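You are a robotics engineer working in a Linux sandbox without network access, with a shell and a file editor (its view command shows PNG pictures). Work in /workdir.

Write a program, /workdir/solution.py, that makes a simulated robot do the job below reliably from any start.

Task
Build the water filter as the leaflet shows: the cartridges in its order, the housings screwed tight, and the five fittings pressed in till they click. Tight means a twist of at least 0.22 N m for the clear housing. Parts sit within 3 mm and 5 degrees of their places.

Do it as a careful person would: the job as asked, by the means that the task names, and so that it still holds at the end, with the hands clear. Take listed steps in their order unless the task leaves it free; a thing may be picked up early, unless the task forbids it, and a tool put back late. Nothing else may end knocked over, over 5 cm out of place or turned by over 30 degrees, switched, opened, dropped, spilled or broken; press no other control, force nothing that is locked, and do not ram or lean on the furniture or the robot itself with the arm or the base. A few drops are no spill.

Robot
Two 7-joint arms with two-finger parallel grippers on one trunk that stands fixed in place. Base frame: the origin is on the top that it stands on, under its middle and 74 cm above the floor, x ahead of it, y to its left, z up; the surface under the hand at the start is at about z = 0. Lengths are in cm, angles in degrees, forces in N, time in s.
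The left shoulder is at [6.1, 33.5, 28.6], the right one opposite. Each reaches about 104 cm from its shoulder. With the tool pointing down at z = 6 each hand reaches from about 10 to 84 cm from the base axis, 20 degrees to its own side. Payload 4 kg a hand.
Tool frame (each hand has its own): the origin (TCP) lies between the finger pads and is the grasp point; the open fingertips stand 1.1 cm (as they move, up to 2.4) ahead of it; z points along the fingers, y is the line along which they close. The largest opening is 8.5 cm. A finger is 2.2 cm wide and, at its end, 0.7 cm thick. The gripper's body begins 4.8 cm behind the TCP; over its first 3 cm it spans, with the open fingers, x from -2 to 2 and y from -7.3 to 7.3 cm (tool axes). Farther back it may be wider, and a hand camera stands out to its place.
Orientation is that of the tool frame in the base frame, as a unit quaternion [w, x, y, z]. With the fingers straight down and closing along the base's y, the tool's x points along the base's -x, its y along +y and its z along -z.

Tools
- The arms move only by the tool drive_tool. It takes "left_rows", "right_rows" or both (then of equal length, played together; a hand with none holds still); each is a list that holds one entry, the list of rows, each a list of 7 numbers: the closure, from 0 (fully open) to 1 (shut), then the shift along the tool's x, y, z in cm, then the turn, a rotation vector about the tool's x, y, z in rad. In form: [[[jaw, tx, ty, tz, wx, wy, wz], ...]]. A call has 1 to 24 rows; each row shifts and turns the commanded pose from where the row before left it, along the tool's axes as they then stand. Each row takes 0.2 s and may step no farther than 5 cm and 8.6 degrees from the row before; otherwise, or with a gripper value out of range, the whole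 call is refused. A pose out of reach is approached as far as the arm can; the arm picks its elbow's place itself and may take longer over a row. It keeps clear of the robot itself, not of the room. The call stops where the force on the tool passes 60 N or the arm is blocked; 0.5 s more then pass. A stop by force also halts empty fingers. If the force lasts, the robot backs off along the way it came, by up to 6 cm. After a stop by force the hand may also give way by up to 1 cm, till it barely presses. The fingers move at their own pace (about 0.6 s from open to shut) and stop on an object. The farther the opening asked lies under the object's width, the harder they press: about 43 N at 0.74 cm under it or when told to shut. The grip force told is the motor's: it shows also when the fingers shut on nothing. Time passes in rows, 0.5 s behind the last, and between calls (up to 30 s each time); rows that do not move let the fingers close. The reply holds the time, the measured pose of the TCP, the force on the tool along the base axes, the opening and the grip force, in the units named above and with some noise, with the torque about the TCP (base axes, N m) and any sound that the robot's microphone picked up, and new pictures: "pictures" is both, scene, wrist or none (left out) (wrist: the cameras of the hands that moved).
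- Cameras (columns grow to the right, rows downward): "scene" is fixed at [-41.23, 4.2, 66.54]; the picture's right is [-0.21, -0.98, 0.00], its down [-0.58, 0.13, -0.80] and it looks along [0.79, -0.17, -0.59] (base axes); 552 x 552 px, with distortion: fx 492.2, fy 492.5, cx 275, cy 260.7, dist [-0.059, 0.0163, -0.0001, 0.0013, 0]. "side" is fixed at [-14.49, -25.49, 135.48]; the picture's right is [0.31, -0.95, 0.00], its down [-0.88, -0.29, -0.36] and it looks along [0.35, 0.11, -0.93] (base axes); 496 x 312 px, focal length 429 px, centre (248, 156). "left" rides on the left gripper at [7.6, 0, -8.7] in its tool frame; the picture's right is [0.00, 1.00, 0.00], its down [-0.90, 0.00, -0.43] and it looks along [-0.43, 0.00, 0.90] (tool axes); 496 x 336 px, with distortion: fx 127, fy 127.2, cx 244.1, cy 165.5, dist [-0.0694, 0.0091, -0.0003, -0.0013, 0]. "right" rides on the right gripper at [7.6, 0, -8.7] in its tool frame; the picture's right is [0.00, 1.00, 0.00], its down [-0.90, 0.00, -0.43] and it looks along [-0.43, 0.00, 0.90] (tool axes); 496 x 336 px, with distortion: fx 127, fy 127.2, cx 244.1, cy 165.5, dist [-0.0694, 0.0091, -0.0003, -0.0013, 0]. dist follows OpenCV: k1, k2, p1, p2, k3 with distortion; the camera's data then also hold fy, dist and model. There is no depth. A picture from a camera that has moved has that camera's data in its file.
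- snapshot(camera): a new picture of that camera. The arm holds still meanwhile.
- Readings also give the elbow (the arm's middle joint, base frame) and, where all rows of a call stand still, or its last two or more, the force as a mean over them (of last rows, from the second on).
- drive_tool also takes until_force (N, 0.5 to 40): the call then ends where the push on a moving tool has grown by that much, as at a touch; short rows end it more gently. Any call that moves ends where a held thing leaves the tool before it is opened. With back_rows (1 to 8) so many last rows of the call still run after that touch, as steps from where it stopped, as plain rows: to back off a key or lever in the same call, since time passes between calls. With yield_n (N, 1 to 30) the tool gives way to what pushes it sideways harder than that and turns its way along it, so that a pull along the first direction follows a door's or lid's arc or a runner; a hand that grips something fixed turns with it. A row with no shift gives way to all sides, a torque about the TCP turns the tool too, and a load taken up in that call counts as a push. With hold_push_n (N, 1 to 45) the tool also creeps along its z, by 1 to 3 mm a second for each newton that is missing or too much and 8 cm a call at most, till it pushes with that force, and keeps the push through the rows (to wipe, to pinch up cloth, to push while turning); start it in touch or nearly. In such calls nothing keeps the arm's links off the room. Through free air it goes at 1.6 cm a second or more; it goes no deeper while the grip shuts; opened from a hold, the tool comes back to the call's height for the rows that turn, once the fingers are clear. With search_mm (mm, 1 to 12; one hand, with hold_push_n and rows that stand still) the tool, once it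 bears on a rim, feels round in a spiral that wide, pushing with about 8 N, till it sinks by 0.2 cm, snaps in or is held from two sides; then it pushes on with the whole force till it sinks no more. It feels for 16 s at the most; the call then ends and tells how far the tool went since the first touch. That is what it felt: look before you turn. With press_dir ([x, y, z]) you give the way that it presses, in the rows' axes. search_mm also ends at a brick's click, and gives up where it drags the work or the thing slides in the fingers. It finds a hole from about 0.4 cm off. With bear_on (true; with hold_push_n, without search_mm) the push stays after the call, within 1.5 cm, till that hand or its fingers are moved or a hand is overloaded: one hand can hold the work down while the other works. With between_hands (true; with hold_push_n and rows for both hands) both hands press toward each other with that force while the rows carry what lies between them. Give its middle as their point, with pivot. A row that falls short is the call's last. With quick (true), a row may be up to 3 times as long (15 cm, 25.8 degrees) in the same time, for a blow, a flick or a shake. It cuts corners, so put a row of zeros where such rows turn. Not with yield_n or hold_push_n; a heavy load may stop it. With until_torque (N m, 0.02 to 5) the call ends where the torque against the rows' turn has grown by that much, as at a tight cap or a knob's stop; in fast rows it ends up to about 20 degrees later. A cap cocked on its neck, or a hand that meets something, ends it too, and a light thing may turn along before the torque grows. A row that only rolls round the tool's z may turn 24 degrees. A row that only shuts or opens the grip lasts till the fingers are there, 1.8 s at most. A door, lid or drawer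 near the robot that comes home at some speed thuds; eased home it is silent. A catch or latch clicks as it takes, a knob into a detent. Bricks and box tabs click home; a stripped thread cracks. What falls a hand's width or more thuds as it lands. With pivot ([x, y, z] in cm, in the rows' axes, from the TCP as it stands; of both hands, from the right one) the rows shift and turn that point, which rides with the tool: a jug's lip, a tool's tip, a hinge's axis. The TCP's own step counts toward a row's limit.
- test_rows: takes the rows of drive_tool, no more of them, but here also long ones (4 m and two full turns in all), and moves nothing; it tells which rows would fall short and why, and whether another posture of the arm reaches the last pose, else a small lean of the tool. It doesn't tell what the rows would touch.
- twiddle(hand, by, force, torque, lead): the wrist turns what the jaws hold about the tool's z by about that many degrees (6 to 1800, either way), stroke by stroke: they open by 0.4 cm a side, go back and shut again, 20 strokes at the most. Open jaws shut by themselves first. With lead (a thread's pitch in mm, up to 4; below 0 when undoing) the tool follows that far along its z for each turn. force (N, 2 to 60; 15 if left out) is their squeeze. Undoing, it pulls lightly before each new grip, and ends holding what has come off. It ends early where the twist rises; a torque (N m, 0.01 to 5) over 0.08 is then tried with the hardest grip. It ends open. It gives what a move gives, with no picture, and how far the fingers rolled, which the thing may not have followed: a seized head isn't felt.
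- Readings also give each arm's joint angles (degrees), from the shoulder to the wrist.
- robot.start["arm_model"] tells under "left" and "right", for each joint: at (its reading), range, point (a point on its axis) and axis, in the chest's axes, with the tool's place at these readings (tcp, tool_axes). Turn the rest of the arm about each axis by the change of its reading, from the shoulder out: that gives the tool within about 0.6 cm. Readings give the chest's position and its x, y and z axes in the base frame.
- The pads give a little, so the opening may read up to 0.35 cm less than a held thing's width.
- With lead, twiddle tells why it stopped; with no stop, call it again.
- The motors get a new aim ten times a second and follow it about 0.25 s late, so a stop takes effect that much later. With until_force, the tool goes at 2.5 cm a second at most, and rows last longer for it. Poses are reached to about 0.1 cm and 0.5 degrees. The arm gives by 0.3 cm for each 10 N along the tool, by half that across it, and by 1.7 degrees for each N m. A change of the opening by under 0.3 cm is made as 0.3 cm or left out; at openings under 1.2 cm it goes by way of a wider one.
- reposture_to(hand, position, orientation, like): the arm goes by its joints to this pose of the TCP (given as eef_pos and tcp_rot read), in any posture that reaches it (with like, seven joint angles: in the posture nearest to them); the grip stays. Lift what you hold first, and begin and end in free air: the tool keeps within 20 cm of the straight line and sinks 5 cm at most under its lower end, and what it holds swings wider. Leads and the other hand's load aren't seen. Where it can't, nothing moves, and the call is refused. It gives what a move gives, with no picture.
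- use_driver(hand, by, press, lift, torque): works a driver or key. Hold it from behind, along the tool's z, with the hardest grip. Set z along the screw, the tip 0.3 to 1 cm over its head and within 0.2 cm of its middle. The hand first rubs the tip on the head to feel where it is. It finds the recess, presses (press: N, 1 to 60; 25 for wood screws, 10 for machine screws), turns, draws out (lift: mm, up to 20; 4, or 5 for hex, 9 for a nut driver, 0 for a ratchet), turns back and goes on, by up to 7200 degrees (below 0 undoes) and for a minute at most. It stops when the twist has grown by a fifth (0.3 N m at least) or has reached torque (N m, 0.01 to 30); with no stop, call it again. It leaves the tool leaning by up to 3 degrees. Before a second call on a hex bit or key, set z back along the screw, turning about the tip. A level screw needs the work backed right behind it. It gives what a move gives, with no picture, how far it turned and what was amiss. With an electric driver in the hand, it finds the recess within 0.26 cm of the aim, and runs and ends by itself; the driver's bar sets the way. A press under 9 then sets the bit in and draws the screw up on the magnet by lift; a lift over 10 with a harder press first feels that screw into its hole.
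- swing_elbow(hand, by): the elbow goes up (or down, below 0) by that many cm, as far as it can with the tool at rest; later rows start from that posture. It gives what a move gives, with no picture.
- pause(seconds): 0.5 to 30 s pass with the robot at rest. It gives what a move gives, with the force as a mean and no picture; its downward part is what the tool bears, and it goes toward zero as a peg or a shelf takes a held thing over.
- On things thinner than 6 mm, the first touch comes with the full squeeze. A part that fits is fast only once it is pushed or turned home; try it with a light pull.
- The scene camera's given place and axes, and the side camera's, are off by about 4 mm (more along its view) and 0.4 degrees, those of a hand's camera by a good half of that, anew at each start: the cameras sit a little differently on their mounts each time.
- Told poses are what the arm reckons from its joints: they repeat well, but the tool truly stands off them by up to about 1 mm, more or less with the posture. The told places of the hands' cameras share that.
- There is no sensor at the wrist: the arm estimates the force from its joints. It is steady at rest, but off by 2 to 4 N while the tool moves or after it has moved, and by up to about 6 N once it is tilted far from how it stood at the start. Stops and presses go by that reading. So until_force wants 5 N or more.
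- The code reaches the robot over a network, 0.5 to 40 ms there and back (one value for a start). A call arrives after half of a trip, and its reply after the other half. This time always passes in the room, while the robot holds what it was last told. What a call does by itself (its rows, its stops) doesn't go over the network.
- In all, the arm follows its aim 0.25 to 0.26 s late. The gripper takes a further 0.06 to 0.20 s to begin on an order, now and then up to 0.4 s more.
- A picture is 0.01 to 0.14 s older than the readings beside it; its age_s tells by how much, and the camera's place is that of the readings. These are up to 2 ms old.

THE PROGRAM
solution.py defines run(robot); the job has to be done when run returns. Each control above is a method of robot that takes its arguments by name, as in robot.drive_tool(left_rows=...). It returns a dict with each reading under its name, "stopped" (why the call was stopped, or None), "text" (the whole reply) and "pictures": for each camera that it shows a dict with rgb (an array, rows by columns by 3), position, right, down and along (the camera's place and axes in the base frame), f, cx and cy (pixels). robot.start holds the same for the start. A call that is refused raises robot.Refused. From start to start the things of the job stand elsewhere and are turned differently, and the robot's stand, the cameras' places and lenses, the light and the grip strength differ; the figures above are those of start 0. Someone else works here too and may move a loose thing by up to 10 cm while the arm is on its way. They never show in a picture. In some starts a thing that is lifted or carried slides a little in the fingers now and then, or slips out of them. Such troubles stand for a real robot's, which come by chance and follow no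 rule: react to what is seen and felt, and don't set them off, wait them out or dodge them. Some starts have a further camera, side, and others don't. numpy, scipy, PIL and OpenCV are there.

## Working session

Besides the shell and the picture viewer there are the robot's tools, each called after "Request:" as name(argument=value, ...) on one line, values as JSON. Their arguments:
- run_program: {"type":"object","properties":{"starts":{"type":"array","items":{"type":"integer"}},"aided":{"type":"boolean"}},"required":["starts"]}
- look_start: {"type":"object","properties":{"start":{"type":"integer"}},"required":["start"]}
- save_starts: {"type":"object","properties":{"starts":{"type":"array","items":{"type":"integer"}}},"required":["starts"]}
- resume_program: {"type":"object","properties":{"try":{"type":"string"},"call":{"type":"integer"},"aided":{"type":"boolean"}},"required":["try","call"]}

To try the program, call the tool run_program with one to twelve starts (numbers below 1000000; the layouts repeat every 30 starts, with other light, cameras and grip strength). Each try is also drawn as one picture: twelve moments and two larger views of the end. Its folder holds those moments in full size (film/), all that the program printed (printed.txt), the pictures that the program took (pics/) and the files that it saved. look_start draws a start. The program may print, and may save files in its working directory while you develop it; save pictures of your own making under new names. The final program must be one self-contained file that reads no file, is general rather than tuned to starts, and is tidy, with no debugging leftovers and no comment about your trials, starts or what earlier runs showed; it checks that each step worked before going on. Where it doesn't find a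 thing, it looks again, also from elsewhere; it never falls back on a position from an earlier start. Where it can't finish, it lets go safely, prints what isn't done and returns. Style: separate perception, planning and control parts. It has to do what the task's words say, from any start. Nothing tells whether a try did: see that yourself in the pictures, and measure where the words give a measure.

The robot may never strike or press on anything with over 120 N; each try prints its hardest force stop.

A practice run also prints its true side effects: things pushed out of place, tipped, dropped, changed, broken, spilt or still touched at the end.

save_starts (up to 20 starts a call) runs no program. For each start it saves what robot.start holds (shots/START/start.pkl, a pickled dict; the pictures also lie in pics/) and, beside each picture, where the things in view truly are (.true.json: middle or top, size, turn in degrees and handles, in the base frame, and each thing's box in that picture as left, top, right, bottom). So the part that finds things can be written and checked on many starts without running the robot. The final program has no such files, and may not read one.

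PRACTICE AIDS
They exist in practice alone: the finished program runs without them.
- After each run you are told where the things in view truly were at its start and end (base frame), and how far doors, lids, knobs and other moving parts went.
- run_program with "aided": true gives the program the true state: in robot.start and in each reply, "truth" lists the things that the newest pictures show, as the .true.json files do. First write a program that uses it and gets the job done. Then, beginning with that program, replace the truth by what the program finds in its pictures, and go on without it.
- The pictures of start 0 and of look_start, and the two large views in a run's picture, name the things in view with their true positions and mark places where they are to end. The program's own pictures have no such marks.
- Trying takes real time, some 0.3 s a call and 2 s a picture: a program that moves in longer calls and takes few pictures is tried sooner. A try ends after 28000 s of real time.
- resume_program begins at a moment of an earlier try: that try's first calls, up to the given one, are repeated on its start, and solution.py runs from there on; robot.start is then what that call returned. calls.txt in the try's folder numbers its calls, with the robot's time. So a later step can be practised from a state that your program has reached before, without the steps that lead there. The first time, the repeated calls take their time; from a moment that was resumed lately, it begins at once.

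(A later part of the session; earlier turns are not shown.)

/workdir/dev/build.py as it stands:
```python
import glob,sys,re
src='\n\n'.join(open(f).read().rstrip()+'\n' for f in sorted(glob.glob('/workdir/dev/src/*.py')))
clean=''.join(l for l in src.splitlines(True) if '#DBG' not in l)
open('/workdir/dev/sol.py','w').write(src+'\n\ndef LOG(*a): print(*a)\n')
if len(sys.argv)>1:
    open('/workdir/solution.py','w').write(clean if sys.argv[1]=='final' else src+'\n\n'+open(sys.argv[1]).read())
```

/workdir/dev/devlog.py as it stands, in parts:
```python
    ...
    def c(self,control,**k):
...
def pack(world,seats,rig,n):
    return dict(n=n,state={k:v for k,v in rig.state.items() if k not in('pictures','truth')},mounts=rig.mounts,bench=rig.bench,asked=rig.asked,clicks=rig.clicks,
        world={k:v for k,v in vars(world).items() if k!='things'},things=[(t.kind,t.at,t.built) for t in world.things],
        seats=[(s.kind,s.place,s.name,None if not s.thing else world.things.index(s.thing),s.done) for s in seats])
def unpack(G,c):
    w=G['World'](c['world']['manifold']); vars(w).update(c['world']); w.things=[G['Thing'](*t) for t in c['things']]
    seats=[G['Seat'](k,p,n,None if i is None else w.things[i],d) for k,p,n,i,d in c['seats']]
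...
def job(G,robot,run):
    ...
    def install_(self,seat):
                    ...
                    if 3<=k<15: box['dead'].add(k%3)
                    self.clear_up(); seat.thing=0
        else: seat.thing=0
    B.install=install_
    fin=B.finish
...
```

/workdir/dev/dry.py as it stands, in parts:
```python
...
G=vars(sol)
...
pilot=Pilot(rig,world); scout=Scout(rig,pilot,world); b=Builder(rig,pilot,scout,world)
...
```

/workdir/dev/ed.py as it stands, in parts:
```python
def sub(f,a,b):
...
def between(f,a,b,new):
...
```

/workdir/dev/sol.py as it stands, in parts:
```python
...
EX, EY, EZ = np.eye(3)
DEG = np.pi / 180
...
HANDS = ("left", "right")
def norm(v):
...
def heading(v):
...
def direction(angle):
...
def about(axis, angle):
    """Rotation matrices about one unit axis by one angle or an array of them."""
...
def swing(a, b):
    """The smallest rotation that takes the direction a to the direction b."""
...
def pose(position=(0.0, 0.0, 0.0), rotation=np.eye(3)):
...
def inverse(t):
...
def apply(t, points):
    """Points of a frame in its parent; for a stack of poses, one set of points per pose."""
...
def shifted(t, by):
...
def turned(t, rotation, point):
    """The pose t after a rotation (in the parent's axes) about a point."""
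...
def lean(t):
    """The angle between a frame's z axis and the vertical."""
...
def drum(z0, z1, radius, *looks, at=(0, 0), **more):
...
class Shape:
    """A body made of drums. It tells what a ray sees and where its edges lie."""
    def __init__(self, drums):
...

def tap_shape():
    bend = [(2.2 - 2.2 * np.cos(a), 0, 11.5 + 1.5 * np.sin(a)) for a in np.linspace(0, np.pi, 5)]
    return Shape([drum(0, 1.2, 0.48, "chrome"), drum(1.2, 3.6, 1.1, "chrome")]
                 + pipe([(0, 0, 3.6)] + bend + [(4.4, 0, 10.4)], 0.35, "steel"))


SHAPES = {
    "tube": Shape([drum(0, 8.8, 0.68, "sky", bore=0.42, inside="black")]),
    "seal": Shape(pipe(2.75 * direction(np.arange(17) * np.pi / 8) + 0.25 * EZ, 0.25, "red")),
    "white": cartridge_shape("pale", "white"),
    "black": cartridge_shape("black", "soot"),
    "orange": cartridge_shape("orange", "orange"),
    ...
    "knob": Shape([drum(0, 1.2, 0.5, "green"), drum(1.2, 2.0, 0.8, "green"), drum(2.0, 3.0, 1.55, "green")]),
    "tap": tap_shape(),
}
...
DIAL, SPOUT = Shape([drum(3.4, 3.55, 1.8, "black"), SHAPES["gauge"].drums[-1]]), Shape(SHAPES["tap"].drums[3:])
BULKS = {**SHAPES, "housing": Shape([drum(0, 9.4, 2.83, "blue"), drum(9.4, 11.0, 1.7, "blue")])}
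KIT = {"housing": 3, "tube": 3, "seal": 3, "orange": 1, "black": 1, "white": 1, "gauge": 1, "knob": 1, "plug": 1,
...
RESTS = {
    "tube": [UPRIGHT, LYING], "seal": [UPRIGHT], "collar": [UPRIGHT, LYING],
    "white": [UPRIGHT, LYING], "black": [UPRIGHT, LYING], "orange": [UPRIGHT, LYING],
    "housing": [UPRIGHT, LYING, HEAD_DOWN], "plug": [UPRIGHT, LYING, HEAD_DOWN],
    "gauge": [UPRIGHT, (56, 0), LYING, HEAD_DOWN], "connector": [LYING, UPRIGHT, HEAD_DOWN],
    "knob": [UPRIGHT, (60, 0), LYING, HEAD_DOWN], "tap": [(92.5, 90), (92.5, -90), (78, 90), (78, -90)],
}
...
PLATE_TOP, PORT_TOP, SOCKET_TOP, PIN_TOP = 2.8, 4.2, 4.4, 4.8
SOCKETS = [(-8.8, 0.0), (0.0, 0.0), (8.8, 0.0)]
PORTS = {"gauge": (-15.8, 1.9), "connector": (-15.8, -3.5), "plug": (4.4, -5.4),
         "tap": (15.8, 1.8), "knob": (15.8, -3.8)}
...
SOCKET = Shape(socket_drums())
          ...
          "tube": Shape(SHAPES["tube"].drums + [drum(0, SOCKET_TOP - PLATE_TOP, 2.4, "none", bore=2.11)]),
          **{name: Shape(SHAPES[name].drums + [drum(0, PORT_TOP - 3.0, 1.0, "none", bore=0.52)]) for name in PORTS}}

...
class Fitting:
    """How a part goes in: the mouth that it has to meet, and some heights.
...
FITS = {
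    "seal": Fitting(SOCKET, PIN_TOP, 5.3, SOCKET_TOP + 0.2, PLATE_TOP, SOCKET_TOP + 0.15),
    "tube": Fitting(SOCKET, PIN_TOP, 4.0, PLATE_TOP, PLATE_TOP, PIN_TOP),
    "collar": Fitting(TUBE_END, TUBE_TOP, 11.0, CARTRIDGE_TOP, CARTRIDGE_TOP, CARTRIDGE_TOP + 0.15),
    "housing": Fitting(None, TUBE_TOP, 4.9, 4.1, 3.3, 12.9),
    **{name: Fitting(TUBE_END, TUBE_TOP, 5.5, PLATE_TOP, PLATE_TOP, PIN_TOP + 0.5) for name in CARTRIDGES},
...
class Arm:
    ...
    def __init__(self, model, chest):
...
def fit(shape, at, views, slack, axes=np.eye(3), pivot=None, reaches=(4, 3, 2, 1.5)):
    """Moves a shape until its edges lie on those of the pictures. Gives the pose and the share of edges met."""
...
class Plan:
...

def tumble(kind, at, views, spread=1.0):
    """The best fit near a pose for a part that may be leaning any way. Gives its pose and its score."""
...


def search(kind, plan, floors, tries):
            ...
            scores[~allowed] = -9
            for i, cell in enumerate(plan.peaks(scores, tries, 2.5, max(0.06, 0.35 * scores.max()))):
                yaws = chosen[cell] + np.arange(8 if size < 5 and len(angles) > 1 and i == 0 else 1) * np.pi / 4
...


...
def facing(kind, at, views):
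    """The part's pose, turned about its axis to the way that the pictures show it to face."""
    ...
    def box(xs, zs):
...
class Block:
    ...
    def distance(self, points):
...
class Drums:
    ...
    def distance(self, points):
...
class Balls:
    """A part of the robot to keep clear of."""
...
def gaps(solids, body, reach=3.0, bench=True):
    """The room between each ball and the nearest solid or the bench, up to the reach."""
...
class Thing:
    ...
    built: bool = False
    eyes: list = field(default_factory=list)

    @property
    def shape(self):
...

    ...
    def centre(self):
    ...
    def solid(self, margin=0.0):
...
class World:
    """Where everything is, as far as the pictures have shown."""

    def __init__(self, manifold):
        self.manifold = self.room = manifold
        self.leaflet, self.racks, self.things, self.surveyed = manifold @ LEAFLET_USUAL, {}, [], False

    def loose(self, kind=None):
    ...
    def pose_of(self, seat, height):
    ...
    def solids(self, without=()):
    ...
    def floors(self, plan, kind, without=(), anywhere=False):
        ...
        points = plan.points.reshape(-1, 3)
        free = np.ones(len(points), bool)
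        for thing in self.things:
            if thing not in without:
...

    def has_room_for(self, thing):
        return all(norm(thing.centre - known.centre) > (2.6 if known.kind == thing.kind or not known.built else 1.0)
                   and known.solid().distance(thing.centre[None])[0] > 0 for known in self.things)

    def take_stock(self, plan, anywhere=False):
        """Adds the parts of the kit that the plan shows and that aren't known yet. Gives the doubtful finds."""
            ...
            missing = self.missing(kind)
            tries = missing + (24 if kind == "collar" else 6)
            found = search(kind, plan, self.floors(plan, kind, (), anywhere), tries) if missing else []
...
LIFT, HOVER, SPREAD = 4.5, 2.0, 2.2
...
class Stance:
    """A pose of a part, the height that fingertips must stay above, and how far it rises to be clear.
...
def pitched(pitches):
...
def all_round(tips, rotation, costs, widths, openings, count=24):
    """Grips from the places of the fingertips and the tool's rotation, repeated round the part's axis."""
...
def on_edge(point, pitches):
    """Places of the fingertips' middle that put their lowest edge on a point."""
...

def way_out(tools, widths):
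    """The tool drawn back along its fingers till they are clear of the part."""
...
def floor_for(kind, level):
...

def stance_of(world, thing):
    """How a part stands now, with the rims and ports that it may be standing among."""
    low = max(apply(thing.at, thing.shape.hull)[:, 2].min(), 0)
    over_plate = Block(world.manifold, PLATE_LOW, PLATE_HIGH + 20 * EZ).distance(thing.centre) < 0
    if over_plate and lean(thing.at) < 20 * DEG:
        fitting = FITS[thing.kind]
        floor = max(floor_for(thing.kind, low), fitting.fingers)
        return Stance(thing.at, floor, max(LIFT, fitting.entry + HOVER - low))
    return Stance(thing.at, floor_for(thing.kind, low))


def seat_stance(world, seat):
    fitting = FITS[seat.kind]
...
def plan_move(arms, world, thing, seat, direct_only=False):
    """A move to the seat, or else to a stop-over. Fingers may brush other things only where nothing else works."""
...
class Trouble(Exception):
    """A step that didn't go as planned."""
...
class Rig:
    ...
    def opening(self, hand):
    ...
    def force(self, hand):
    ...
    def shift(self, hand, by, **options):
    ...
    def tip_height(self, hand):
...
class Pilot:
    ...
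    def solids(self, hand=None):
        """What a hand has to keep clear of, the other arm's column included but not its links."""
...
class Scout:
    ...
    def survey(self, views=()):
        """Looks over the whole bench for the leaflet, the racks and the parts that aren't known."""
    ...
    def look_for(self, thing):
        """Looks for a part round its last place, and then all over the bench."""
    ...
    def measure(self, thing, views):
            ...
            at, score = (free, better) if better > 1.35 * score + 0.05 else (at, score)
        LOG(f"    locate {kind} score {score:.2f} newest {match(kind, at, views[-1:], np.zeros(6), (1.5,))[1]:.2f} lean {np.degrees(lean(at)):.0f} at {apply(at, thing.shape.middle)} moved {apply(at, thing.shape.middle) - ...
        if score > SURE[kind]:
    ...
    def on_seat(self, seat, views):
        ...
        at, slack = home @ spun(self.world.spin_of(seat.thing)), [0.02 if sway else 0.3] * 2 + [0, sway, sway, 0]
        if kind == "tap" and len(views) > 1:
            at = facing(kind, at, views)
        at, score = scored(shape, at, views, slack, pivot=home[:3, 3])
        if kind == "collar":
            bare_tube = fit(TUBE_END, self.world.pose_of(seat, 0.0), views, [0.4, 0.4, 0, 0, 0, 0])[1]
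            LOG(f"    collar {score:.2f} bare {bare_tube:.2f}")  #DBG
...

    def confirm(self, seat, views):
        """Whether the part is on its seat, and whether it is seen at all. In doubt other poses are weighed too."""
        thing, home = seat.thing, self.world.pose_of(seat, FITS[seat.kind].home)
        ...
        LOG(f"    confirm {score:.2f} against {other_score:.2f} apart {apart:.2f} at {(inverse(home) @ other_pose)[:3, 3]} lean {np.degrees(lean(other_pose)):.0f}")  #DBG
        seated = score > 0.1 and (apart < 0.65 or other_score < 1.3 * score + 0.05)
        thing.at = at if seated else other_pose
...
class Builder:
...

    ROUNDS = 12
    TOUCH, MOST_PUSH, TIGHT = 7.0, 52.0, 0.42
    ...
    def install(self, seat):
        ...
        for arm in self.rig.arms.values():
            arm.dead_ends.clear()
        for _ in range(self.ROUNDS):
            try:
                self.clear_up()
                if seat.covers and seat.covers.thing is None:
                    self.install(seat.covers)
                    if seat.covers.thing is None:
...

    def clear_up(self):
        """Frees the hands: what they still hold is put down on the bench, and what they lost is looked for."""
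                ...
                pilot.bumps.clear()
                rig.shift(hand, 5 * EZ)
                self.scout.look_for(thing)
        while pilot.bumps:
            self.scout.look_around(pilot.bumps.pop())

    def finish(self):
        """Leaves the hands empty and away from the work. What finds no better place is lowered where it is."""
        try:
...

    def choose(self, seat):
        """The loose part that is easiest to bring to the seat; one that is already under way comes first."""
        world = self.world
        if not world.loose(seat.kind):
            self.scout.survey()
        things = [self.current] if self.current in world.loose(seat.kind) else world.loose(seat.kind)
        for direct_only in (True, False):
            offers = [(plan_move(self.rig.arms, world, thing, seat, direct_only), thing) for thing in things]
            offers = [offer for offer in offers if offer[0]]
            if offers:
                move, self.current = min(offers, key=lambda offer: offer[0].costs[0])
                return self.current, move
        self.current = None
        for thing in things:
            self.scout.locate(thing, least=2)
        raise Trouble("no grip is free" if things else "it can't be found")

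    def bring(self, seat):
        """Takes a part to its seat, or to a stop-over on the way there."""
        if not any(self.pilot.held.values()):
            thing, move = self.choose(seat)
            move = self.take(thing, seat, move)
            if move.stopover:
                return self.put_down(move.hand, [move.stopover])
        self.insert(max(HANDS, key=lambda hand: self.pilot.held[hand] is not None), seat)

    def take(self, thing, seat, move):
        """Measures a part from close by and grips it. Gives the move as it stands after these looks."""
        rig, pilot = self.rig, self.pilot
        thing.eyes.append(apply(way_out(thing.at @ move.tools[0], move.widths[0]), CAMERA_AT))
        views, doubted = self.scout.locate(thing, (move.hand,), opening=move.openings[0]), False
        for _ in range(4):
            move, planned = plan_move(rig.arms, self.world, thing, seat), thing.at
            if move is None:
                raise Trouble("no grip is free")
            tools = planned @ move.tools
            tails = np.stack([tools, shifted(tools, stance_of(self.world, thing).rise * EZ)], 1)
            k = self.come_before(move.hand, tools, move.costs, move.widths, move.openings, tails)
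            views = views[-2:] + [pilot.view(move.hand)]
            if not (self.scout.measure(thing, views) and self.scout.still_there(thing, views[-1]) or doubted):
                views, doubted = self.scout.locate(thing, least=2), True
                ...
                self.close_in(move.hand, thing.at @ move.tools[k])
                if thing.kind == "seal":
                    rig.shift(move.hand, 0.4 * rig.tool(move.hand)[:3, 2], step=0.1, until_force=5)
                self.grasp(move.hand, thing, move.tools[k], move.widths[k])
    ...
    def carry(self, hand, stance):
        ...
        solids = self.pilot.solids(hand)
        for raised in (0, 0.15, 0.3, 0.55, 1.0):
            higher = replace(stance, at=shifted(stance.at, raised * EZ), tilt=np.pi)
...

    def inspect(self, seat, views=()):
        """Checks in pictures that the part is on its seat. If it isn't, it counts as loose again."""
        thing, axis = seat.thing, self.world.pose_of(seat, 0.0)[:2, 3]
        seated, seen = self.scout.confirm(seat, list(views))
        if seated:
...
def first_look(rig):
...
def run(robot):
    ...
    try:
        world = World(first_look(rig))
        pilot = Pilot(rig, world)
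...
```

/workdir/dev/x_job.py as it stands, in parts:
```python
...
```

```bash
cd /workdir/dev; cat > /tmp/e.py <<'E'
from ed import *
# tap model
sub('b','def tap_shape():','def tap_shape(body, tube):')
sub('b','drum(1.2, 3.6, 1.1, "chrome")]','drum(1.2, 3.6, body, "chrome")]')
sub('b','[(4.4, 0, 10.4)], 0.35, "steel"))','[(4.4, 0, 10.4)], tube, "steel"))')
sub('b','"tap": tap_shape(),','"tap": tap_shape(1.22, 0.37),')
sub('b','''BULKS = {**SHAPES, "housing": Shape([drum(0, 9.4, 2.83, "blue"), drum(9.4, 11.0, 1.7, "blue")])}''',
'''BULKS = {**SHAPES, "housing": Shape([drum(0, 9.4, 2.83, "blue"), drum(9.4, 11.0, 1.7, "blue")]),
         "tap": tap_shape(1.25, 0.44)}''')
sub('b','[(92.5, 90), (92.5, -90), (78, 90), (78, -90)]','[(95, 90), (95, -90), (78, 90), (78, -90)]')
sub('b','''          **{name: Shape(SHAPES[name].drums + [drum(0, PORT_TOP''','''          "housing": Shape(SHAPES["housing"].drums[1:]),
          **{name: Shape(SHAPES[name].drums + [drum(0, PORT_TOP''')
sub('b','"seal": Fitting(SOCKET, PIN_TOP, 5.3,','"seal": Fitting(SOCKET, PIN_TOP, 5.8,')
sub('d','''def tumble(kind''','''def grounded(at, views):
    """Fits a tap with its body on the bench, and its pipe too unless that rests on something."""
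    shape, body = SHAPES["tap"], apply(at, 2.4 * EZ) * [1, 1, 0] + 1.27 * EZ
    at = pose(body, at[:3, :3]) @ pose(-2.4 * EZ)
    at = fit(shape, at, views, [0.5, 0.5, 0, 0.1, 0.1, 0.1], pivot=body, reaches=(6, 4, 3, 2, 1.5))[0]
    axes, body = about(EZ, heading(at[:3, 2])), apply(at, 2.4 * EZ)
    if at[2, 2] < 0:
        at = turned(at, swing(at[:3, 2], axes @ about(EY, RESTS["tap"][0][0] * DEG) @ EZ), body)
    return fit(shape, at, views, [0.3, 0.3, 0, 0.1, 0.1 * (at[2, 2] > 0), 0.05], axes, body, (3, 2, 1.5))[0]


def tumble(kind''')
sub('i','''        LOG(f"    locate {kind} score''','''        if kind == "tap" and apply(at, 2.4 * EZ)[2] < 2.3 and lean(at) > 60 * DEG:
            at = grounded(at, views)
        LOG(f"    locate {kind} score''')
# world
sub('f','''    eyes: list = field(default_factory=list)
''','''    eyes: list = field(default_factory=list)
    tries: int = 0
''')
sub('f','''    def __init__(self, manifold):
        self.manifold = self.room = manifold
''','''    def __init__(self, manifold, posts):
        self.manifold, self.room, self.posts = manifold, manifold, posts
''')
sub('f','''    def has_room_for(self, thing):
        return all(norm(thing.centre - known.centre) > (2.6 if known.kind == thing.kind or not known.built else 1.0)
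                   and known.solid().distance(thing.centre[None])[0] > 0 for known in self.things)
''','''    def has_room_for(self, thing):
        return self.posts.distance(apply(thing.at, thing.shape.hull)).min() > -1.0 and all(
            norm(thing.centre - known.centre) > (2.6 if known.kind == thing.kind or not known.built else 1.0)
            and known.solid().distance(thing.centre[None])[0] > 0 for known in self.things)
''')
sub('f','''        free = np.ones(len(points), bool)
''','''        free = gaps([self.posts], np.c_[points + EZ, np.zeros(len(points))], 1.0, bench=False) > -0.5
''')
sub('f','(24 if kind == "collar" else 6)','(24 if kind in ("collar", "white") else 6)')
sub('d','max(0.06, 0.35 * scores.max())','max(0.06, 0.3 * scores.max())')
sub('k','world = World(first_look(rig))','world = World(first_look(rig), Balls(np.concatenate([arm.column for arm in rig.arms.values()])))')
# stances
between('fg','def stance_of(','def seat_stance','''def stance_of(world, thing):
    """How a part stands now, with the rim or port that it may be standing on."""
    low, fitting = max(apply(thing.at, thing.shape.hull)[:, 2].min(), 0), FITS[thing.kind]
    places = np.array([PORTS[thing.kind]] if thing.kind in PORTS else SOCKETS)
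    if norm(places - apply(inverse(world.manifold), thing.centre)[:2]).min() < 2.5 and lean(thing.at) < 20 * DEG:
        floor = max(floor_for(thing.kind, low), fitting.fingers)
        return Stance(thing.at, floor, max(LIFT, fitting.entry + HOVER - low))
    return Stance(thing.at, floor_for(thing.kind, low))


''')
sub('fg','''def way_out(tools''','''def fingertips():
    """Tool poses that put the shut fingertips on a point."""
    pitches, shut = np.array([-55, -40, -20, 0, 20, 40, 55]) * DEG, np.zeros(7)
    return all_round(on_edge(np.zeros(3), pitches), pitched(pitches), 6 * np.abs(pitches), shut, shut, 12)


def way_out(tools''')
s=open('src/fg_grips.py').read()
s+='''

def strokes(solids, thing):
    """Where fingertips on top of a low part begin and end a stroke that draws it into the open; the best first."""
    shape, ways = BULKS[thing.kind], direction(np.arange(12) * 30 * DEG)
    hull = apply(thing.at, shape.hull)
    passed = hull + 0.5 * EZ + np.multiply.outer(np.outer([0, 1, 2, 4], np.ones(12))[..., None] * ways, 1)[:, :, None]
    room = gaps(solids, np.concatenate([passed, np.zeros_like(passed[..., :1])], -1), 3.0, bench=False)
    free = room.min((0, 2)) > min(room[0].min(), 0.4) - 0.2
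    tops = hull.reshape(len(shape.a), -1, 3)[shape.radius > shape.radius.max() - 0.01]
    tops = tops.mean(1) * [1, 1, 0] + np.outer(tops[..., 2].max(1), EZ)
    for k in np.argsort(-room[2:].mean((0, 2)))[:6] if np.ptp(hull[:, 2]) < 6.5 else ():
        for top in sorted(tops, key=lambda top: -top @ ways[k])[:3] if free[k] else ():
            yield top - 0.3 * ways[k], top + 3.0 * ways[k]
'''
open('src/fg_grips.py','w').write(s)
sub('fg','''    passed = hull + 0.5 * EZ + np.multiply.outer(np.outer([0, 1, 2, 4], np.ones(12))[..., None] * ways, 1)[:, :, None]
''','''    passed = hull + 0.5 * EZ + np.multiply.outer([0, 1, 2, 4], ways)[:, :, None]
''')
# scout
sub('i','''        if kind == "tap" and len(views) > 1:
            at = facing(kind, at, views)
''','''        if kind == "tap" and len(views) > 1:
            at = facing(kind, at, views)
        if kind == "housing":
            at = home = shifted(home, 0.6 * EZ)
''')
sub('i','''    def confirm(self, seat, views):
        """Whether the part is on its seat, and whether it is seen at all. In doubt other poses are weighed too."""''','''    def confirm(self, seat, views, least):
        """Whether the part is on its seat, and whether it is seen at all. In doubt other poses are weighed too."""''')
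sub('i','seated = score > 0.1 and','seated = score > least and')
# builder
sub('j','ROUNDS = 12','ROUNDS = 16')
sub('j','''            arm.dead_ends.clear()
        for _ in range(self.ROUNDS):
            try:
                self.clear_up()
''','''            arm.dead_ends.clear()
        self.clicks_before = self.rig.clicks
        for _ in range(self.ROUNDS):
            try:
                self.clear_up(seat)
''')
sub('j','def clear_up(self):','def clear_up(self, seat=None):')
sub('j','''                rig.shift(hand, 5 * EZ)
                self.scout.look_for(thing)
''','''                rig.shift(hand, 5 * EZ)
                if seat and seat.kind == thing.kind and norm((thing.at - self.world.pose_of(seat, 0))[:2, 3]) < 3:
                    seat.thing, thing.built = thing, True
                    self.inspect(seat, least=0.2)
                else:
                    self.scout.look_for(thing)
''')
sub('j','def inspect(self, seat, views=()):','def inspect(self, seat, views=(), least=0.1):')
sub('j','self.scout.confirm(seat, list(views))','self.scout.confirm(seat, list(views), least)')
between('j','    def choose(self, seat):','    def take(self','''    def choose(self, seat):
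        """The loose part that is easiest to bring to the seat, and its move if it has one.

        A part that is already under way comes first.
        """
        world = self.world
        if not world.loose(seat.kind):
            self.scout.survey()
        things = [self.current] if self.current in world.loose(seat.kind) else world.loose(seat.kind)
        if not things:
            raise Trouble("it can't be found")
        for direct_only in (True, False):
            offers = [(plan_move(self.rig.arms, world, thing, seat, direct_only), thing) for thing in things]
            offers = [offer for offer in offers if offer[0]]
            if offers:
                move, self.current = min(offers, key=lambda offer: offer[0].costs[0])
                return self.current, move
        self.current = None
        return min(things, key=lambda thing: thing.tries), None

    def bring(self, seat):
        """Takes a part to its seat, or to a stop-over on the way there, or first out of a corner."""
        if not any(self.pilot.held.values()):
            thing, move = self.choose(seat)
            thing.tries += 1
            if move is None or thing.tries > 2:
                self.scout.locate(thing, least=2)
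                return thing.tries > 1 and self.drag(thing)
            move, thing.tries = self.take(thing, seat, move), 0
            if move.stopover:
                return self.put_down(move.hand, [move.stopover])
        self.insert(max(HANDS, key=lambda hand: self.pilot.held[hand] is not None), seat)

    def drag(self, thing):
        """Draws a part that the fingers can't get round toward the open, with their shut tips on its top."""
        rig = self.rig
        for start, end in strokes(self.pilot.solids(without=thing), thing):
            stances = [Stance(pose(point), 0.0, 2.0) for point in (start + 0.8 * EZ, start, end)]
            try:
                hand = self.reach_for(thing, fingertips(), stances)[0]
            except NoWay:
                continue
            rig.shift(hand, -1.4 * EZ, step=0.12, until_force=self.TOUCH)
            LOG(f"    drag from {start} to {end} tips {rig.tip_height(hand):.2f} force {rig.force(hand)}")  #DBG
            rig.shift(hand, end - start - 0.15 * EZ, step=0.4, until_force=20)
            rig.shift(hand, 3 * EZ)
            thing.at, thing.tries = shifted(thing.at, 0.6 * (end - start)), 0
            return self.scout.locate(thing, least=2)
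        self.scout.look_for(thing)
        raise Trouble("no grip is free")

''')
sub('j','self.pilot.solids(without=thing)','self.world.solids(without=[thing]) + [self.world.posts]')
sub('j','''                if thing.kind == "seal":
                    rig.shift''','''                if thing.kind == "seal" and abs(np.sin(lean(thing.at))) < 8 * DEG:
                    rig.shift''')
sub('j','(0, 0.15, 0.3, 0.55, 1.0):','(0, 0.15, 0.3, 0.55, 1.0, 1.5, 2.2):')
sub('devlog.py',"w=G['World'](c['world']['manifold']); vars(w).update(c['world'])","import numpy as np; w=G['World'](c['world']['manifold'],G['Balls'](np.concatenate([G['balls']([6.1],[y],np.arange(1,30,3.5),5.2) for y in (33.5,-33.5)]))); vars(w).update(c['world'])")
sub('devlog.py',"if k!='things'}","if k not in('things','posts')}")
sub('devlog.py',"""                    self.clear_up(); seat.thing=0""","""                    self.clear_up(); seat.thing=0
                    for s in box['seats']:
                        if s.covers is seat: s.covers=None""")
E
PYTHONPATH=. python3 /tmp/e.py && python3 build.py && grep -n "World(" *.py | grep -v "^sol.py\|^t[0-9]" ; cat mkhack.py; cat dry.py | head -60; cat dd
```

```text
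x_survey.py:8:    world=World(at); pilot=Pilot(rig,world)
import json,sys
head='''
import numpy as np
rig.asked={h:rig.opening(h) for h in HANDS}
t=[x for x in world.things if x.kind=='seal' and abs(x.centre[0]-43.2)+abs(x.centre[1]-38.3)<2][0]
s=seats[0]; s.thing=t; t.built=True; t.at=world.pose_of(s,3.8)
def pose_now(world=world,scout=scout,s=s,t=t):
    vs=scout.pair(world.pose_of(s,3.5)[:3,3],15); scout.track_manifold(vs); home=world.pose_of(s,2.8)
    t.at,sc=tumble('seal',home,vs); LOG('hack',sc,(inverse(home)@t.at)[:3,3],np.degrees(lean(t.at)),t.at[:3,2])
pose_now()
'''
json.dump({"rounds":5,"goon":1,"loud":0,"stop":1,"ckpt":"/workdir/runs/029_start44/ckpt/00_*","hack":head+sys.stdin.read()+"\nseats.clear()"},open('opts.json','w'))
"""dry run of the control flow on the kinematic stand-in, perception stubbed"""
from fake import *
import devlog,sys
G=vars(sol)
if sys.argv[1].isdigit() and len(sys.argv[1])<3:
    r=Fake(int(sys.argv[1])); rig=Rig(r); world=pickle.load(open(f'worlds/{sys.argv[1]}.pkl','rb')); world.surveyed=True; seats=[s for s in seats_in_order(CARTRIDGES)]
    for k in KIT:
        for _ in range(world.missing(k)): seats.remove([s for s in seats if s.kind==k][-1])
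else:
    f=sorted(glob.glob(f'/workdir/runs/{sys.argv[1]}/ckpt/00*'))[0]; c=pickle.load(open(f,'rb'))
    r=Fake(0); r.start.update(c['state']); r.q={h:np.radians(c['state'][h+'_joint angles']) for h in HANDS}
    rig=Rig(r); world,seats=devlog.unpack(G,c)
ARMS.update(rig.arms); r.twiddle=lambda **k:{**r.reply(),'stopped':'twist'}
pilot=Pilot(rig,world); scout=Scout(rig,pilot,world); b=Builder(rig,pilot,scout,world)
sol.LOG=lambda *a:None
class V:
    def __init__(s,e): s.eye=e
N=[0,0]
def view(h): N[1]+=1; return V(apply(rig.tool(h),CAMERA_AT))
pilot.view=view; scout.measure=lambda t,v:True; scout.still_there=lambda *a:True; scout.track_manifold=lambda v:0; scout.dbg_pose=lambda *a:0
scout.mouth=lambda seat,v:world.pose_of(seat,0.)[:3,3]; b.check_grip=lambda *a:None; b.holding=lambda h:True
def insp(seat,views=None): pilot.look(world.pose_of(seat,FITS[seat.kind].home)[:3,3]+seat.thing.shape.middle,17); seat.thing.at=pose(world.pose_of(seat,FITS[seat.kind].home)[:3,3],about(EZ,heading(seat.thing.at[:3,0])))
b.inspect=insp; scout.sits=lambda seat:(insp(seat),True)[1]; b.feel_level=lambda h,e:e; sol.facing=lambda k,at,v:at
pr=b.press
def press(seat): pr(seat); rig.clicks+=1; return 0.0
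b.press=press; b.tighten=lambda h,w:(rig.grip(h,w+1.5),True)[1]
sc=b.screw
def tw(**k): rig.grip(k['hand'],4.9); return {**r.reply(),'stopped':'twist'}
r.twiddle=tw
call=rig.call
def cc(*a,**k): N[0]+=1; return call(*a,**k)
rig.call=cc
for name in ('raise_elbow','clear_way','detour','reposture'):
    def w(self,*a,_f=getattr(Pilot,name),_n=name):
        x=_f(self,*a)
        if x: print(_n[:3].upper(),end=' ')
        return x
    setattr(Pilot,name,w)
b.ROUNDS=5; go=Pilot.go
def go2(self,hand,goals,costs,tails=None,opening=None):
    try: return go(self,hand,goals,costs,tails,opening)
    except NoWay:
        if len(sys.argv)>2:
            print('\nNOWAY',hand,sys._getframe(1).f_code.co_name,'other',np.degrees(rig.joints(other(hand))).round(),rig.tool(other(hand))[:3,3].round())
            __import__('whyno').why(hand,goals,costs,tails,self.surroundings(hand),self.moving_body(hand,opening),rig.joints(hand),rig.tool(hand),rig.arms[hand])
        raise
Pilot.go=go2
import os
if 'MR' in os.environ:
    mr=Pilot.make_room
    def mr2(self,hand,wanted,enough):
        now=gaps([Balls(wanted)],rig.body(hand)[2:],18,bench=False).min()
        arm=rig.arms[hand]; tools=resting_poses(arm); bodies=arm.body(arm.solve(tools,np.zeros(len(tools))),FULL_OPENING)[:,2:]
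        room=gaps([Balls(wanted)],bodies,18,bench=False).min(1)
        if os.environ['MR']=='2' and now<enough:
            rc=reach_cost(arm,self.surroundings(hand),tools)
            for i in np.argsort(-room)[:60:3]: print(tools[i,:3,3].round(),'room %.1f reach %.1f'%(room[i],rc[i]),'free %.1f'%gaps(self.surroundings(hand),moved(tools[i],self.moving_body(hand))).min(),self.plan(hand,tools[i:i+1],np.zeros(1)) is not None)
        x=mr(self,hand,wanted,enough); print('\nMR',hand,'now %.1f'%now,enough,'best %.1f'%room.max(),tools[room.argmax(),:3,3].round(),'->',x,rig.tool(hand)[:3,3].round(),np.degrees(rig.joints(hand)).round(), 'room', np.sort(room)[::-4][:12].round(0)); return x
    Pilot.make_room=mr2
FROM=int(os.environ.get('FROM',0)); TO=int(os.environ.get('TO',99)); rng=np.random.default_rng(int(os.environ.get('SEED',0)))
#!/bin/bash
# dd layouts... : dry runs, two at a time
printf '%s\n' "$@" | xargs -P2 -I{} sh -c 'timeout 500 python3 dry.py {} $V 2>&1 | tr "\n" " " | cut -c1-${W:-500} > /tmp/d{}.txt'
for l in "$@"; do cat /tmp/d$l.txt; done
```

```bash
cd /workdir/dev; cat > lost.py <<'E'
import json,sys
def h(run,k,kind,xy,hand,w,dz,stop):
    return {"ckpt":f"/workdir/runs/{run}/ckpt/{k:02d}_*","stop":stop,"hack":f"""
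rig.asked={{h:rig.opening(h) for h in HANDS}}
ts=world.loose('{kind}'); t=ts[int(np.argmin(norm(np.array([x.centre[:2] for x in world.loose('{kind}')])-{xy})))]
pilot.held['{hand}']=t; b.widths['{hand}']={w}; pilot.in_hand['{hand}']=pose({dz}*EZ)
"""}
o={"rounds":10,"goon":1,"loud":1,
"55":h('036_start55',2,'seal',[44.9,27.6],'left',.65,2,3),
"57":h('036_start57',0,'seal',[20,17],'right',.65,2,1),
"51":h('036_start51',13,'housing',[15,-2],'left',3.4,12,14),
"59":h('036_start59',18,'tap',[46,-8],'right',.88,2,19)}
json.dump(o,open('opts.json','w'))
E
python3 lost.py; python3 build.py x_job.py; sed -n 1,44p devlog.py | cut -c1-220; ./lg 036_start51 585 600 s | head; ./lg 036_start57 55 69 s | head -5
```

```text
"""development wrapper: logs calls, stores raw views"""
import pickle,time,os,numpy as np
np.set_printoptions(precision=2,suppress=True,linewidth=200)
def install(G,tag=''):
    Rig,Pilot,View=G['Rig'],G['Pilot'],G['View']
    log=open('log.txt','w')
    def L(*a): print(*a,file=log,flush=True)
    G['LOG']=L
    S={'n':0,'pic':0}
    call=Rig.call
    def c(self,control,**k):
        r=call(self,control,**k); S['n']+=1
        if control!='snapshot':
            h=k.get('hand') or ('left' if 'left_rows' in k else 'right')
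            extra=[l for l in r['text'].split('\n') if not l.startswith(('left','right','chest','t:','truth'))]
            opt={a:b for a,b in k.items() if not a.endswith('rows') and a not in('hand',)}
            L(f"  #{S['n']} {control[:5]} {h[0]} n{len(k.get(h+'_rows',[[]])[0])} {opt or ''} t{r['t']:.0f} p{r[h+'_eef_pos']} F{r[h+'_force']} M{r[h+'_wrist_torque'][2]} w{r[h+'_gripper_width']} q{np.round(r[h+'_joint a
        return r
    Rig.call=c
    view=Rig.view
    os.makedirs('views',exist_ok=True)
    def v(self,camera,picture=None,load=None):
        picture=picture or self.call('snapshot',camera=camera)['pictures'][camera]
        out=view(self,camera,picture,load); out.n=S['pic']
        pickle.dump(dict(picture={k:x for k,x in picture.items()},state={k:x for k,x in self.state.items() if k.startswith(('left','right'))},camera=camera,mount=self.mounts.get(camera,np.eye(4)),bench=self.bench.astype(
        L(f"  #{S['n']} view {S['pic']} {camera} eye {out.eye}"); S['pic']+=1
        return out
    Rig.view=v
    fol=Pilot.follow
    def f(self,hand,path,opening=None):
        try: fol(self,hand,path,opening)
        finally:
            with open('paths.pkl','ab') as o:
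                for d in getattr(self,'dbg',[]): pickle.dump((S['n'],)+d,o)
            self.dbg=[]
        L(f"     path cost {path.cost:.1f} rows {len(path.poses)-1} miss {self.rig.miss(hand,path.poses[-1]):.2f} qerr {np.degrees(np.abs(self.rig.joints(hand)-path.joints[-1]).max()):.1f} swivel {np.degrees(self.rig.arm
    Pilot.follow=f
    for name in ('raise_elbow','clear_way','detour','reposture'):
        def w(self,*a,_f=getattr(Pilot,name),_n=name):
            L('   remedy',_n,a[0]); return _f(self,*a)
        setattr(Pilot,name,w)
    return S

def pack(world,seats,rig,n):
leaning 0.31 lean 90
locate housing score 0.25 newest 0.13 lean 90 at [58.55 -23.03 2.8 ] moved [-0. 0. -0.]
take housing right cost 6.0 pitch 45 width 5.66 open 7.9 via [15.53 -2.21 -0. ]
grasp width 5.68 of 5.66 error [0.04 -0.04 -0.03] force [-1.5 -0.3 0. ] grip 59.5
in hand 0.32 free 0.61 change [0.05 -0. -0.3 ] pitch -0.4 width 5.68
#600 r n5 {uf7.0} t902 p[15.8,-1.52,6.14] F[-2.6,0.7,2.3] w5.68 !r5 touch; the commanded pose now lies on the row's line,as far along as the tool got
SEAT 0 the seal of socket 1 call 57 t 127 cpu 41
locate seal score 0.65 newest 0.59 lean 0 at [20.47 20.32 1.85] moved [-0.15 0.01 0. ]
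leaning 0.80 lean 1
locate seal score 0.71 newest 0.71 lean 0 at [20.48 20.28 1.85] moved [0.01 -0.03 0. ]
take seal right cost 7.3 pitch 0 width 0.65 open 2.2 via None
```

```bash
cd /workdir/dev; sed -i "s/\[15,-2\]/[58.5,-23]/" lost.py; python3 lost.py
```

```text
(no output)
```

Request:
resume_program(try="036_start57", call=69)

```text
start 57: the program ran to its end; ended at 274 s after 93 calls; force stops 0; side effects: none; picture: runs/037_start57/film.png
truly, at the start (base frame, cm): red seal middle [13.5, 25.8, 1.9], turned -38.0 degrees; core tube middle [-11.8, 6.5, 5.6], turned -48.0 degrees; white cartridge middle [-5.7, 27.0, 3.6], turned -44.0 degrees; grey collar middle [33.5, -22.2, 0.6], turned 41.0 degrees; red seal middle [20.5, 20.2, 1.9], turned -38.0 degrees; core tube middle [-7.9, 10.0, 5.6], turned -48.0 degrees; black cartridge middle [-10.3, 20.7, 3.6], turned 72.0 degrees; grey collar middle [31.2, -36.1, 0.6], turned 154.0 degrees; red seal middle [27.6, 14.6, 1.9], turned -38.0 degrees; core tube middle [-4.0, 13.5, 5.6], turned -48.0 degrees; orange cartridge middle [1.9, 24.0, 3.6], turned -78.0 degrees; grey collar middle [19.2, -29.9, 0.6], turned 101.0 degrees; clear housing middle [41.1, -25.9, 2.9], turned -151.0 degrees; clear housing middle [64.0, -25.2, 2.9], turned -121.0 degrees; clear housing middle [39.8, -47.6, 2.9], turned -141.0 degrees; pressure gauge middle [13.8, 37.6, 1.8], turned 147.0 degrees
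truly, at the end (base frame, cm): red seal middle [14.4, 25.4, 1.9], turned -38.0 degrees; core tube middle [-11.8, 6.5, 5.6], turned -48.0 degrees; white cartridge middle [-5.7, 27.0, 3.6], turned -44.0 degrees; grey collar middle [33.5, -22.2, 0.6], turned 41.0 degrees; red seal middle [12.3, 6.4, 3.1], turned -26.0 degrees; core tube middle [-7.9, 10.0, 5.6], turned -48.0 degrees; black cartridge middle [-10.3, 20.7, 3.6], turned 72.0 degrees; grey collar middle [31.2, -36.1, 0.6], turned 154.0 degrees; red seal middle [28.5, 14.2, 1.9], turned -38.0 degrees; core tube middle [-4.0, 13.5, 5.6], turned -48.0 degrees; orange cartridge middle [1.9, 24.0, 3.6], turned -78.0 degrees; grey collar middle [19.2, -29.9, 0.6], turned 101.0 degrees; clear housing middle [41.1, -25.9, 2.9], turned -151.0 degrees; clear housing middle [64.0, -25.2, 2.9], turned -121.0 degrees; clear housing middle [39.8, -47.6, 2.9], turned -141.0 degrees; pressure gauge middle [13.8, 37.6, 1.8], turned 147.0 degrees
[74] the seal of socket 1: the part slipped as it was lifted
[91] the seal of socket 1: the grip missed
```

Request:
resume_program(try="036_start55", call=171)

```text
start 55: the program ran to its end; ended at 563 s after 237 calls; force stops 0; side effects: none; picture: runs/038_start55/film.png
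truly, at the start (base frame, cm): red seal middle [44.9, 36.6, 1.9], turned -96.0 degrees; core tube middle [24.6, 38.8, 5.6], turned -99.0 degrees; white cartridge middle [25.6, 48.3, 3.6], turned -90.0 degrees; grey collar middle [32.6, -35.6, 0.6], turned -179.0 degrees; red seal middle [44.0, 27.6, 1.9], turned -96.0 degrees; core tube middle [29.8, 38.0, 5.6], turned -99.0 degrees; black cartridge middle [15.4, 33.7, 3.6], turned 26.0 degrees; grey collar middle [16.3, -9.5, 0.6], turned -3.0 degrees; red seal middle [43.0, 18.7, 1.9], turned -96.0 degrees; core tube middle [34.9, 37.2, 5.6], turned -99.0 degrees; orange cartridge middle [38.2, 50.4, 3.6], turned 158.0 degrees; grey collar middle [1.7, -10.7, 0.6], turned -34.0 degrees; clear housing middle [19.9, -27.9, 2.9], turned -88.0 degrees; clear housing middle [35.3, -13.0, 5.5], turned -94.0 degrees; clear housing middle [49.8, -22.5, 2.9], turned 167.0 degrees; pressure gauge middle [39.1, 8.8, 1.8], turned 14.0 degrees
truly, at the end (base frame, cm): red seal middle [27.6, 11.8, 3.1], turned -149.0 degrees; core tube middle [24.6, 38.8, 5.6], turned -99.0 degrees; white cartridge middle [25.6, 48.3, 3.6], turned -90.0 degrees; grey collar middle [32.6, -35.6, 0.6], turned -179.0 degrees; red seal middle [27.3, 3.0, 3.1], turned -163.0 degrees; core tube middle [29.8, 38.0, 5.6], turned -99.0 degrees; black cartridge middle [15.4, 33.7, 3.6], turned 26.0 degrees; grey collar middle [16.3, -9.5, 0.6], turned -3.0 degrees; red seal middle [27.8, 20.5, 3.1], turned -42.0 degrees; core tube middle [34.9, 37.2, 5.6], turned -99.0 degrees; orange cartridge middle [38.2, 50.4, 3.6], turned 158.0 degrees; grey collar middle [1.7, -10.7, 0.6], turned -34.0 degrees; clear housing middle [19.9, -27.9, 2.9],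 turned -88.0 degrees; clear housing middle [35.3, -13.0, 5.5], turned -94.0 degrees; clear housing middle [49.8, -22.5, 2.9], turned 167.0 degrees; pressure gauge middle [39.1, 8.8, 1.8], turned 14.0 degrees
[174] the seal of socket 3: the fingers met something
[185] the seal of socket 3: the fingers met something
[195] the seal of socket 3: no grip is free
[204] the seal of socket 3: the fingers met something
[247] the seal of socket 3: it sits askew
[260] the seal of socket 3: the seal isn't on its seat
[269] the seal of socket 3: the part slipped as it was lifted
[277] the seal of socket 3: the seal isn't on its seat
[365] the seal of socket 3: it doesn't go home
```

```bash
cd /workdir/dev; cat opts.json | head -c 1500; echo; ls ../runs | tail -8; cat lg; wc -l src/*
```

```text
{"rounds": 10, "goon": 1, "loud": 1, "55": {"ckpt": "/workdir/runs/036_start55/ckpt/02_*", "stop": 3, "hack": "\nrig.asked={h:rig.opening(h) for h in HANDS}\nts=world.loose('seal'); t=ts[int(np.argmin(norm(np.array([x.centre[:2] for x in world.loose('seal')])-[44.9, 27.6])))]\npilot.held['left']=t; b.widths['left']=0.65; pilot.in_hand['left']=pose(2*EZ)\n"}, "57": {"ckpt": "/workdir/runs/036_start57/ckpt/00_*", "stop": 1, "hack": "\nrig.asked={h:rig.opening(h) for h in HANDS}\nts=world.loose('seal'); t=ts[int(np.argmin(norm(np.array([x.centre[:2] for x in world.loose('seal')])-[20, 17])))]\npilot.held['right']=t; b.widths['right']=0.65; pilot.in_hand['right']=pose(2*EZ)\n"}, "51": {"ckpt": "/workdir/runs/036_start51/ckpt/13_*", "stop": 14, "hack": "\nrig.asked={h:rig.opening(h) for h in HANDS}\nts=world.loose('housing'); t=ts[int(np.argmin(norm(np.array([x.centre[:2] for x in world.loose('housing')])-[58.5, -23])))]\npilot.held['left']=t; b.widths['left']=3.4; pilot.in_hand['left']=pose(12*EZ)\n"},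 "59": {"ckpt": "/workdir/runs/036_start59/ckpt/18_*", "stop": 19, "hack": "\nrig.asked={h:rig.opening(h) for h in HANDS}\nts=world.loose('tap'); t=ts[int(np.argmin(norm(np.array([x.centre[:2] for x in world.loose('tap')])-[46, -8])))]\npilot.held['right']=t; b.widths['right']=0.88; pilot.in_hand['right']=pose(2*EZ)\n"}}
036_start54
036_start55
036_start56
036_start57
036_start58
036_start59
037_start57
038_start55
#!/bin/bash
# lg run from to : compact log between call numbers; 4th arg q keeps joints
python3 - "$@" <<'P'
import sys,re
run,a,b=sys.argv[1],int(sys.argv[2]),int(sys.argv[3]); mode=sys.argv[4] if len(sys.argv)>4 else ''
n=0
for l in open(f'/workdir/runs/{run}/log.txt'):
    m=re.match(r'\s+#(\d+)',l)
    if m: n=int(m[1])
    if not a<=n<=b: continue
    if 's' in mode and m and 'STOP' not in l and 'heard' not in l: continue
    if 'path cost' in l and 'p' not in mode: continue
    if 'manifold support' in l and 'm' not in mode: continue
    l=re.sub(r"stops so far: [^|]*?N( \| )?",'',l); l=re.sub(r" STOP .*",'',l)
    l=re.sub(r"stopped in row (\d+) \(\w+ hand\): ",r'!r\1 ',l).replace('the force on the tool changed by as much as was asked','touch').replace('; the commanded pose is now the measured one','')
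    l=l.replace("{'until_force': ",'{uf').replace('drive ','').replace(', ',',')
    if 'q' not in mode: l=re.sub(r" q\[[^\]]*\]",'',l)
    if 'M' not in mode: l=re.sub(r" M-?[\d.]+",'',l)
    l=re.sub(r' +',' ',l).replace('[ ','[').strip()
    if 'view' in l and m: l=l.split(' eye')[0]
    print(l[:190])
P
   121 src/a_common.py
   258 src/b_models.py
   158 src/c_robot.py
   566 src/d_perception.py
   269 src/e_motion.py
   179 src/f_world.py
   339 src/fg_grips.py
   113 src/g_rig.py
   191 src/h_pilot.py
   216 src/i_scout.py
   570 src/j_builder.py
    32 src/k_run.py
  3012 total
```

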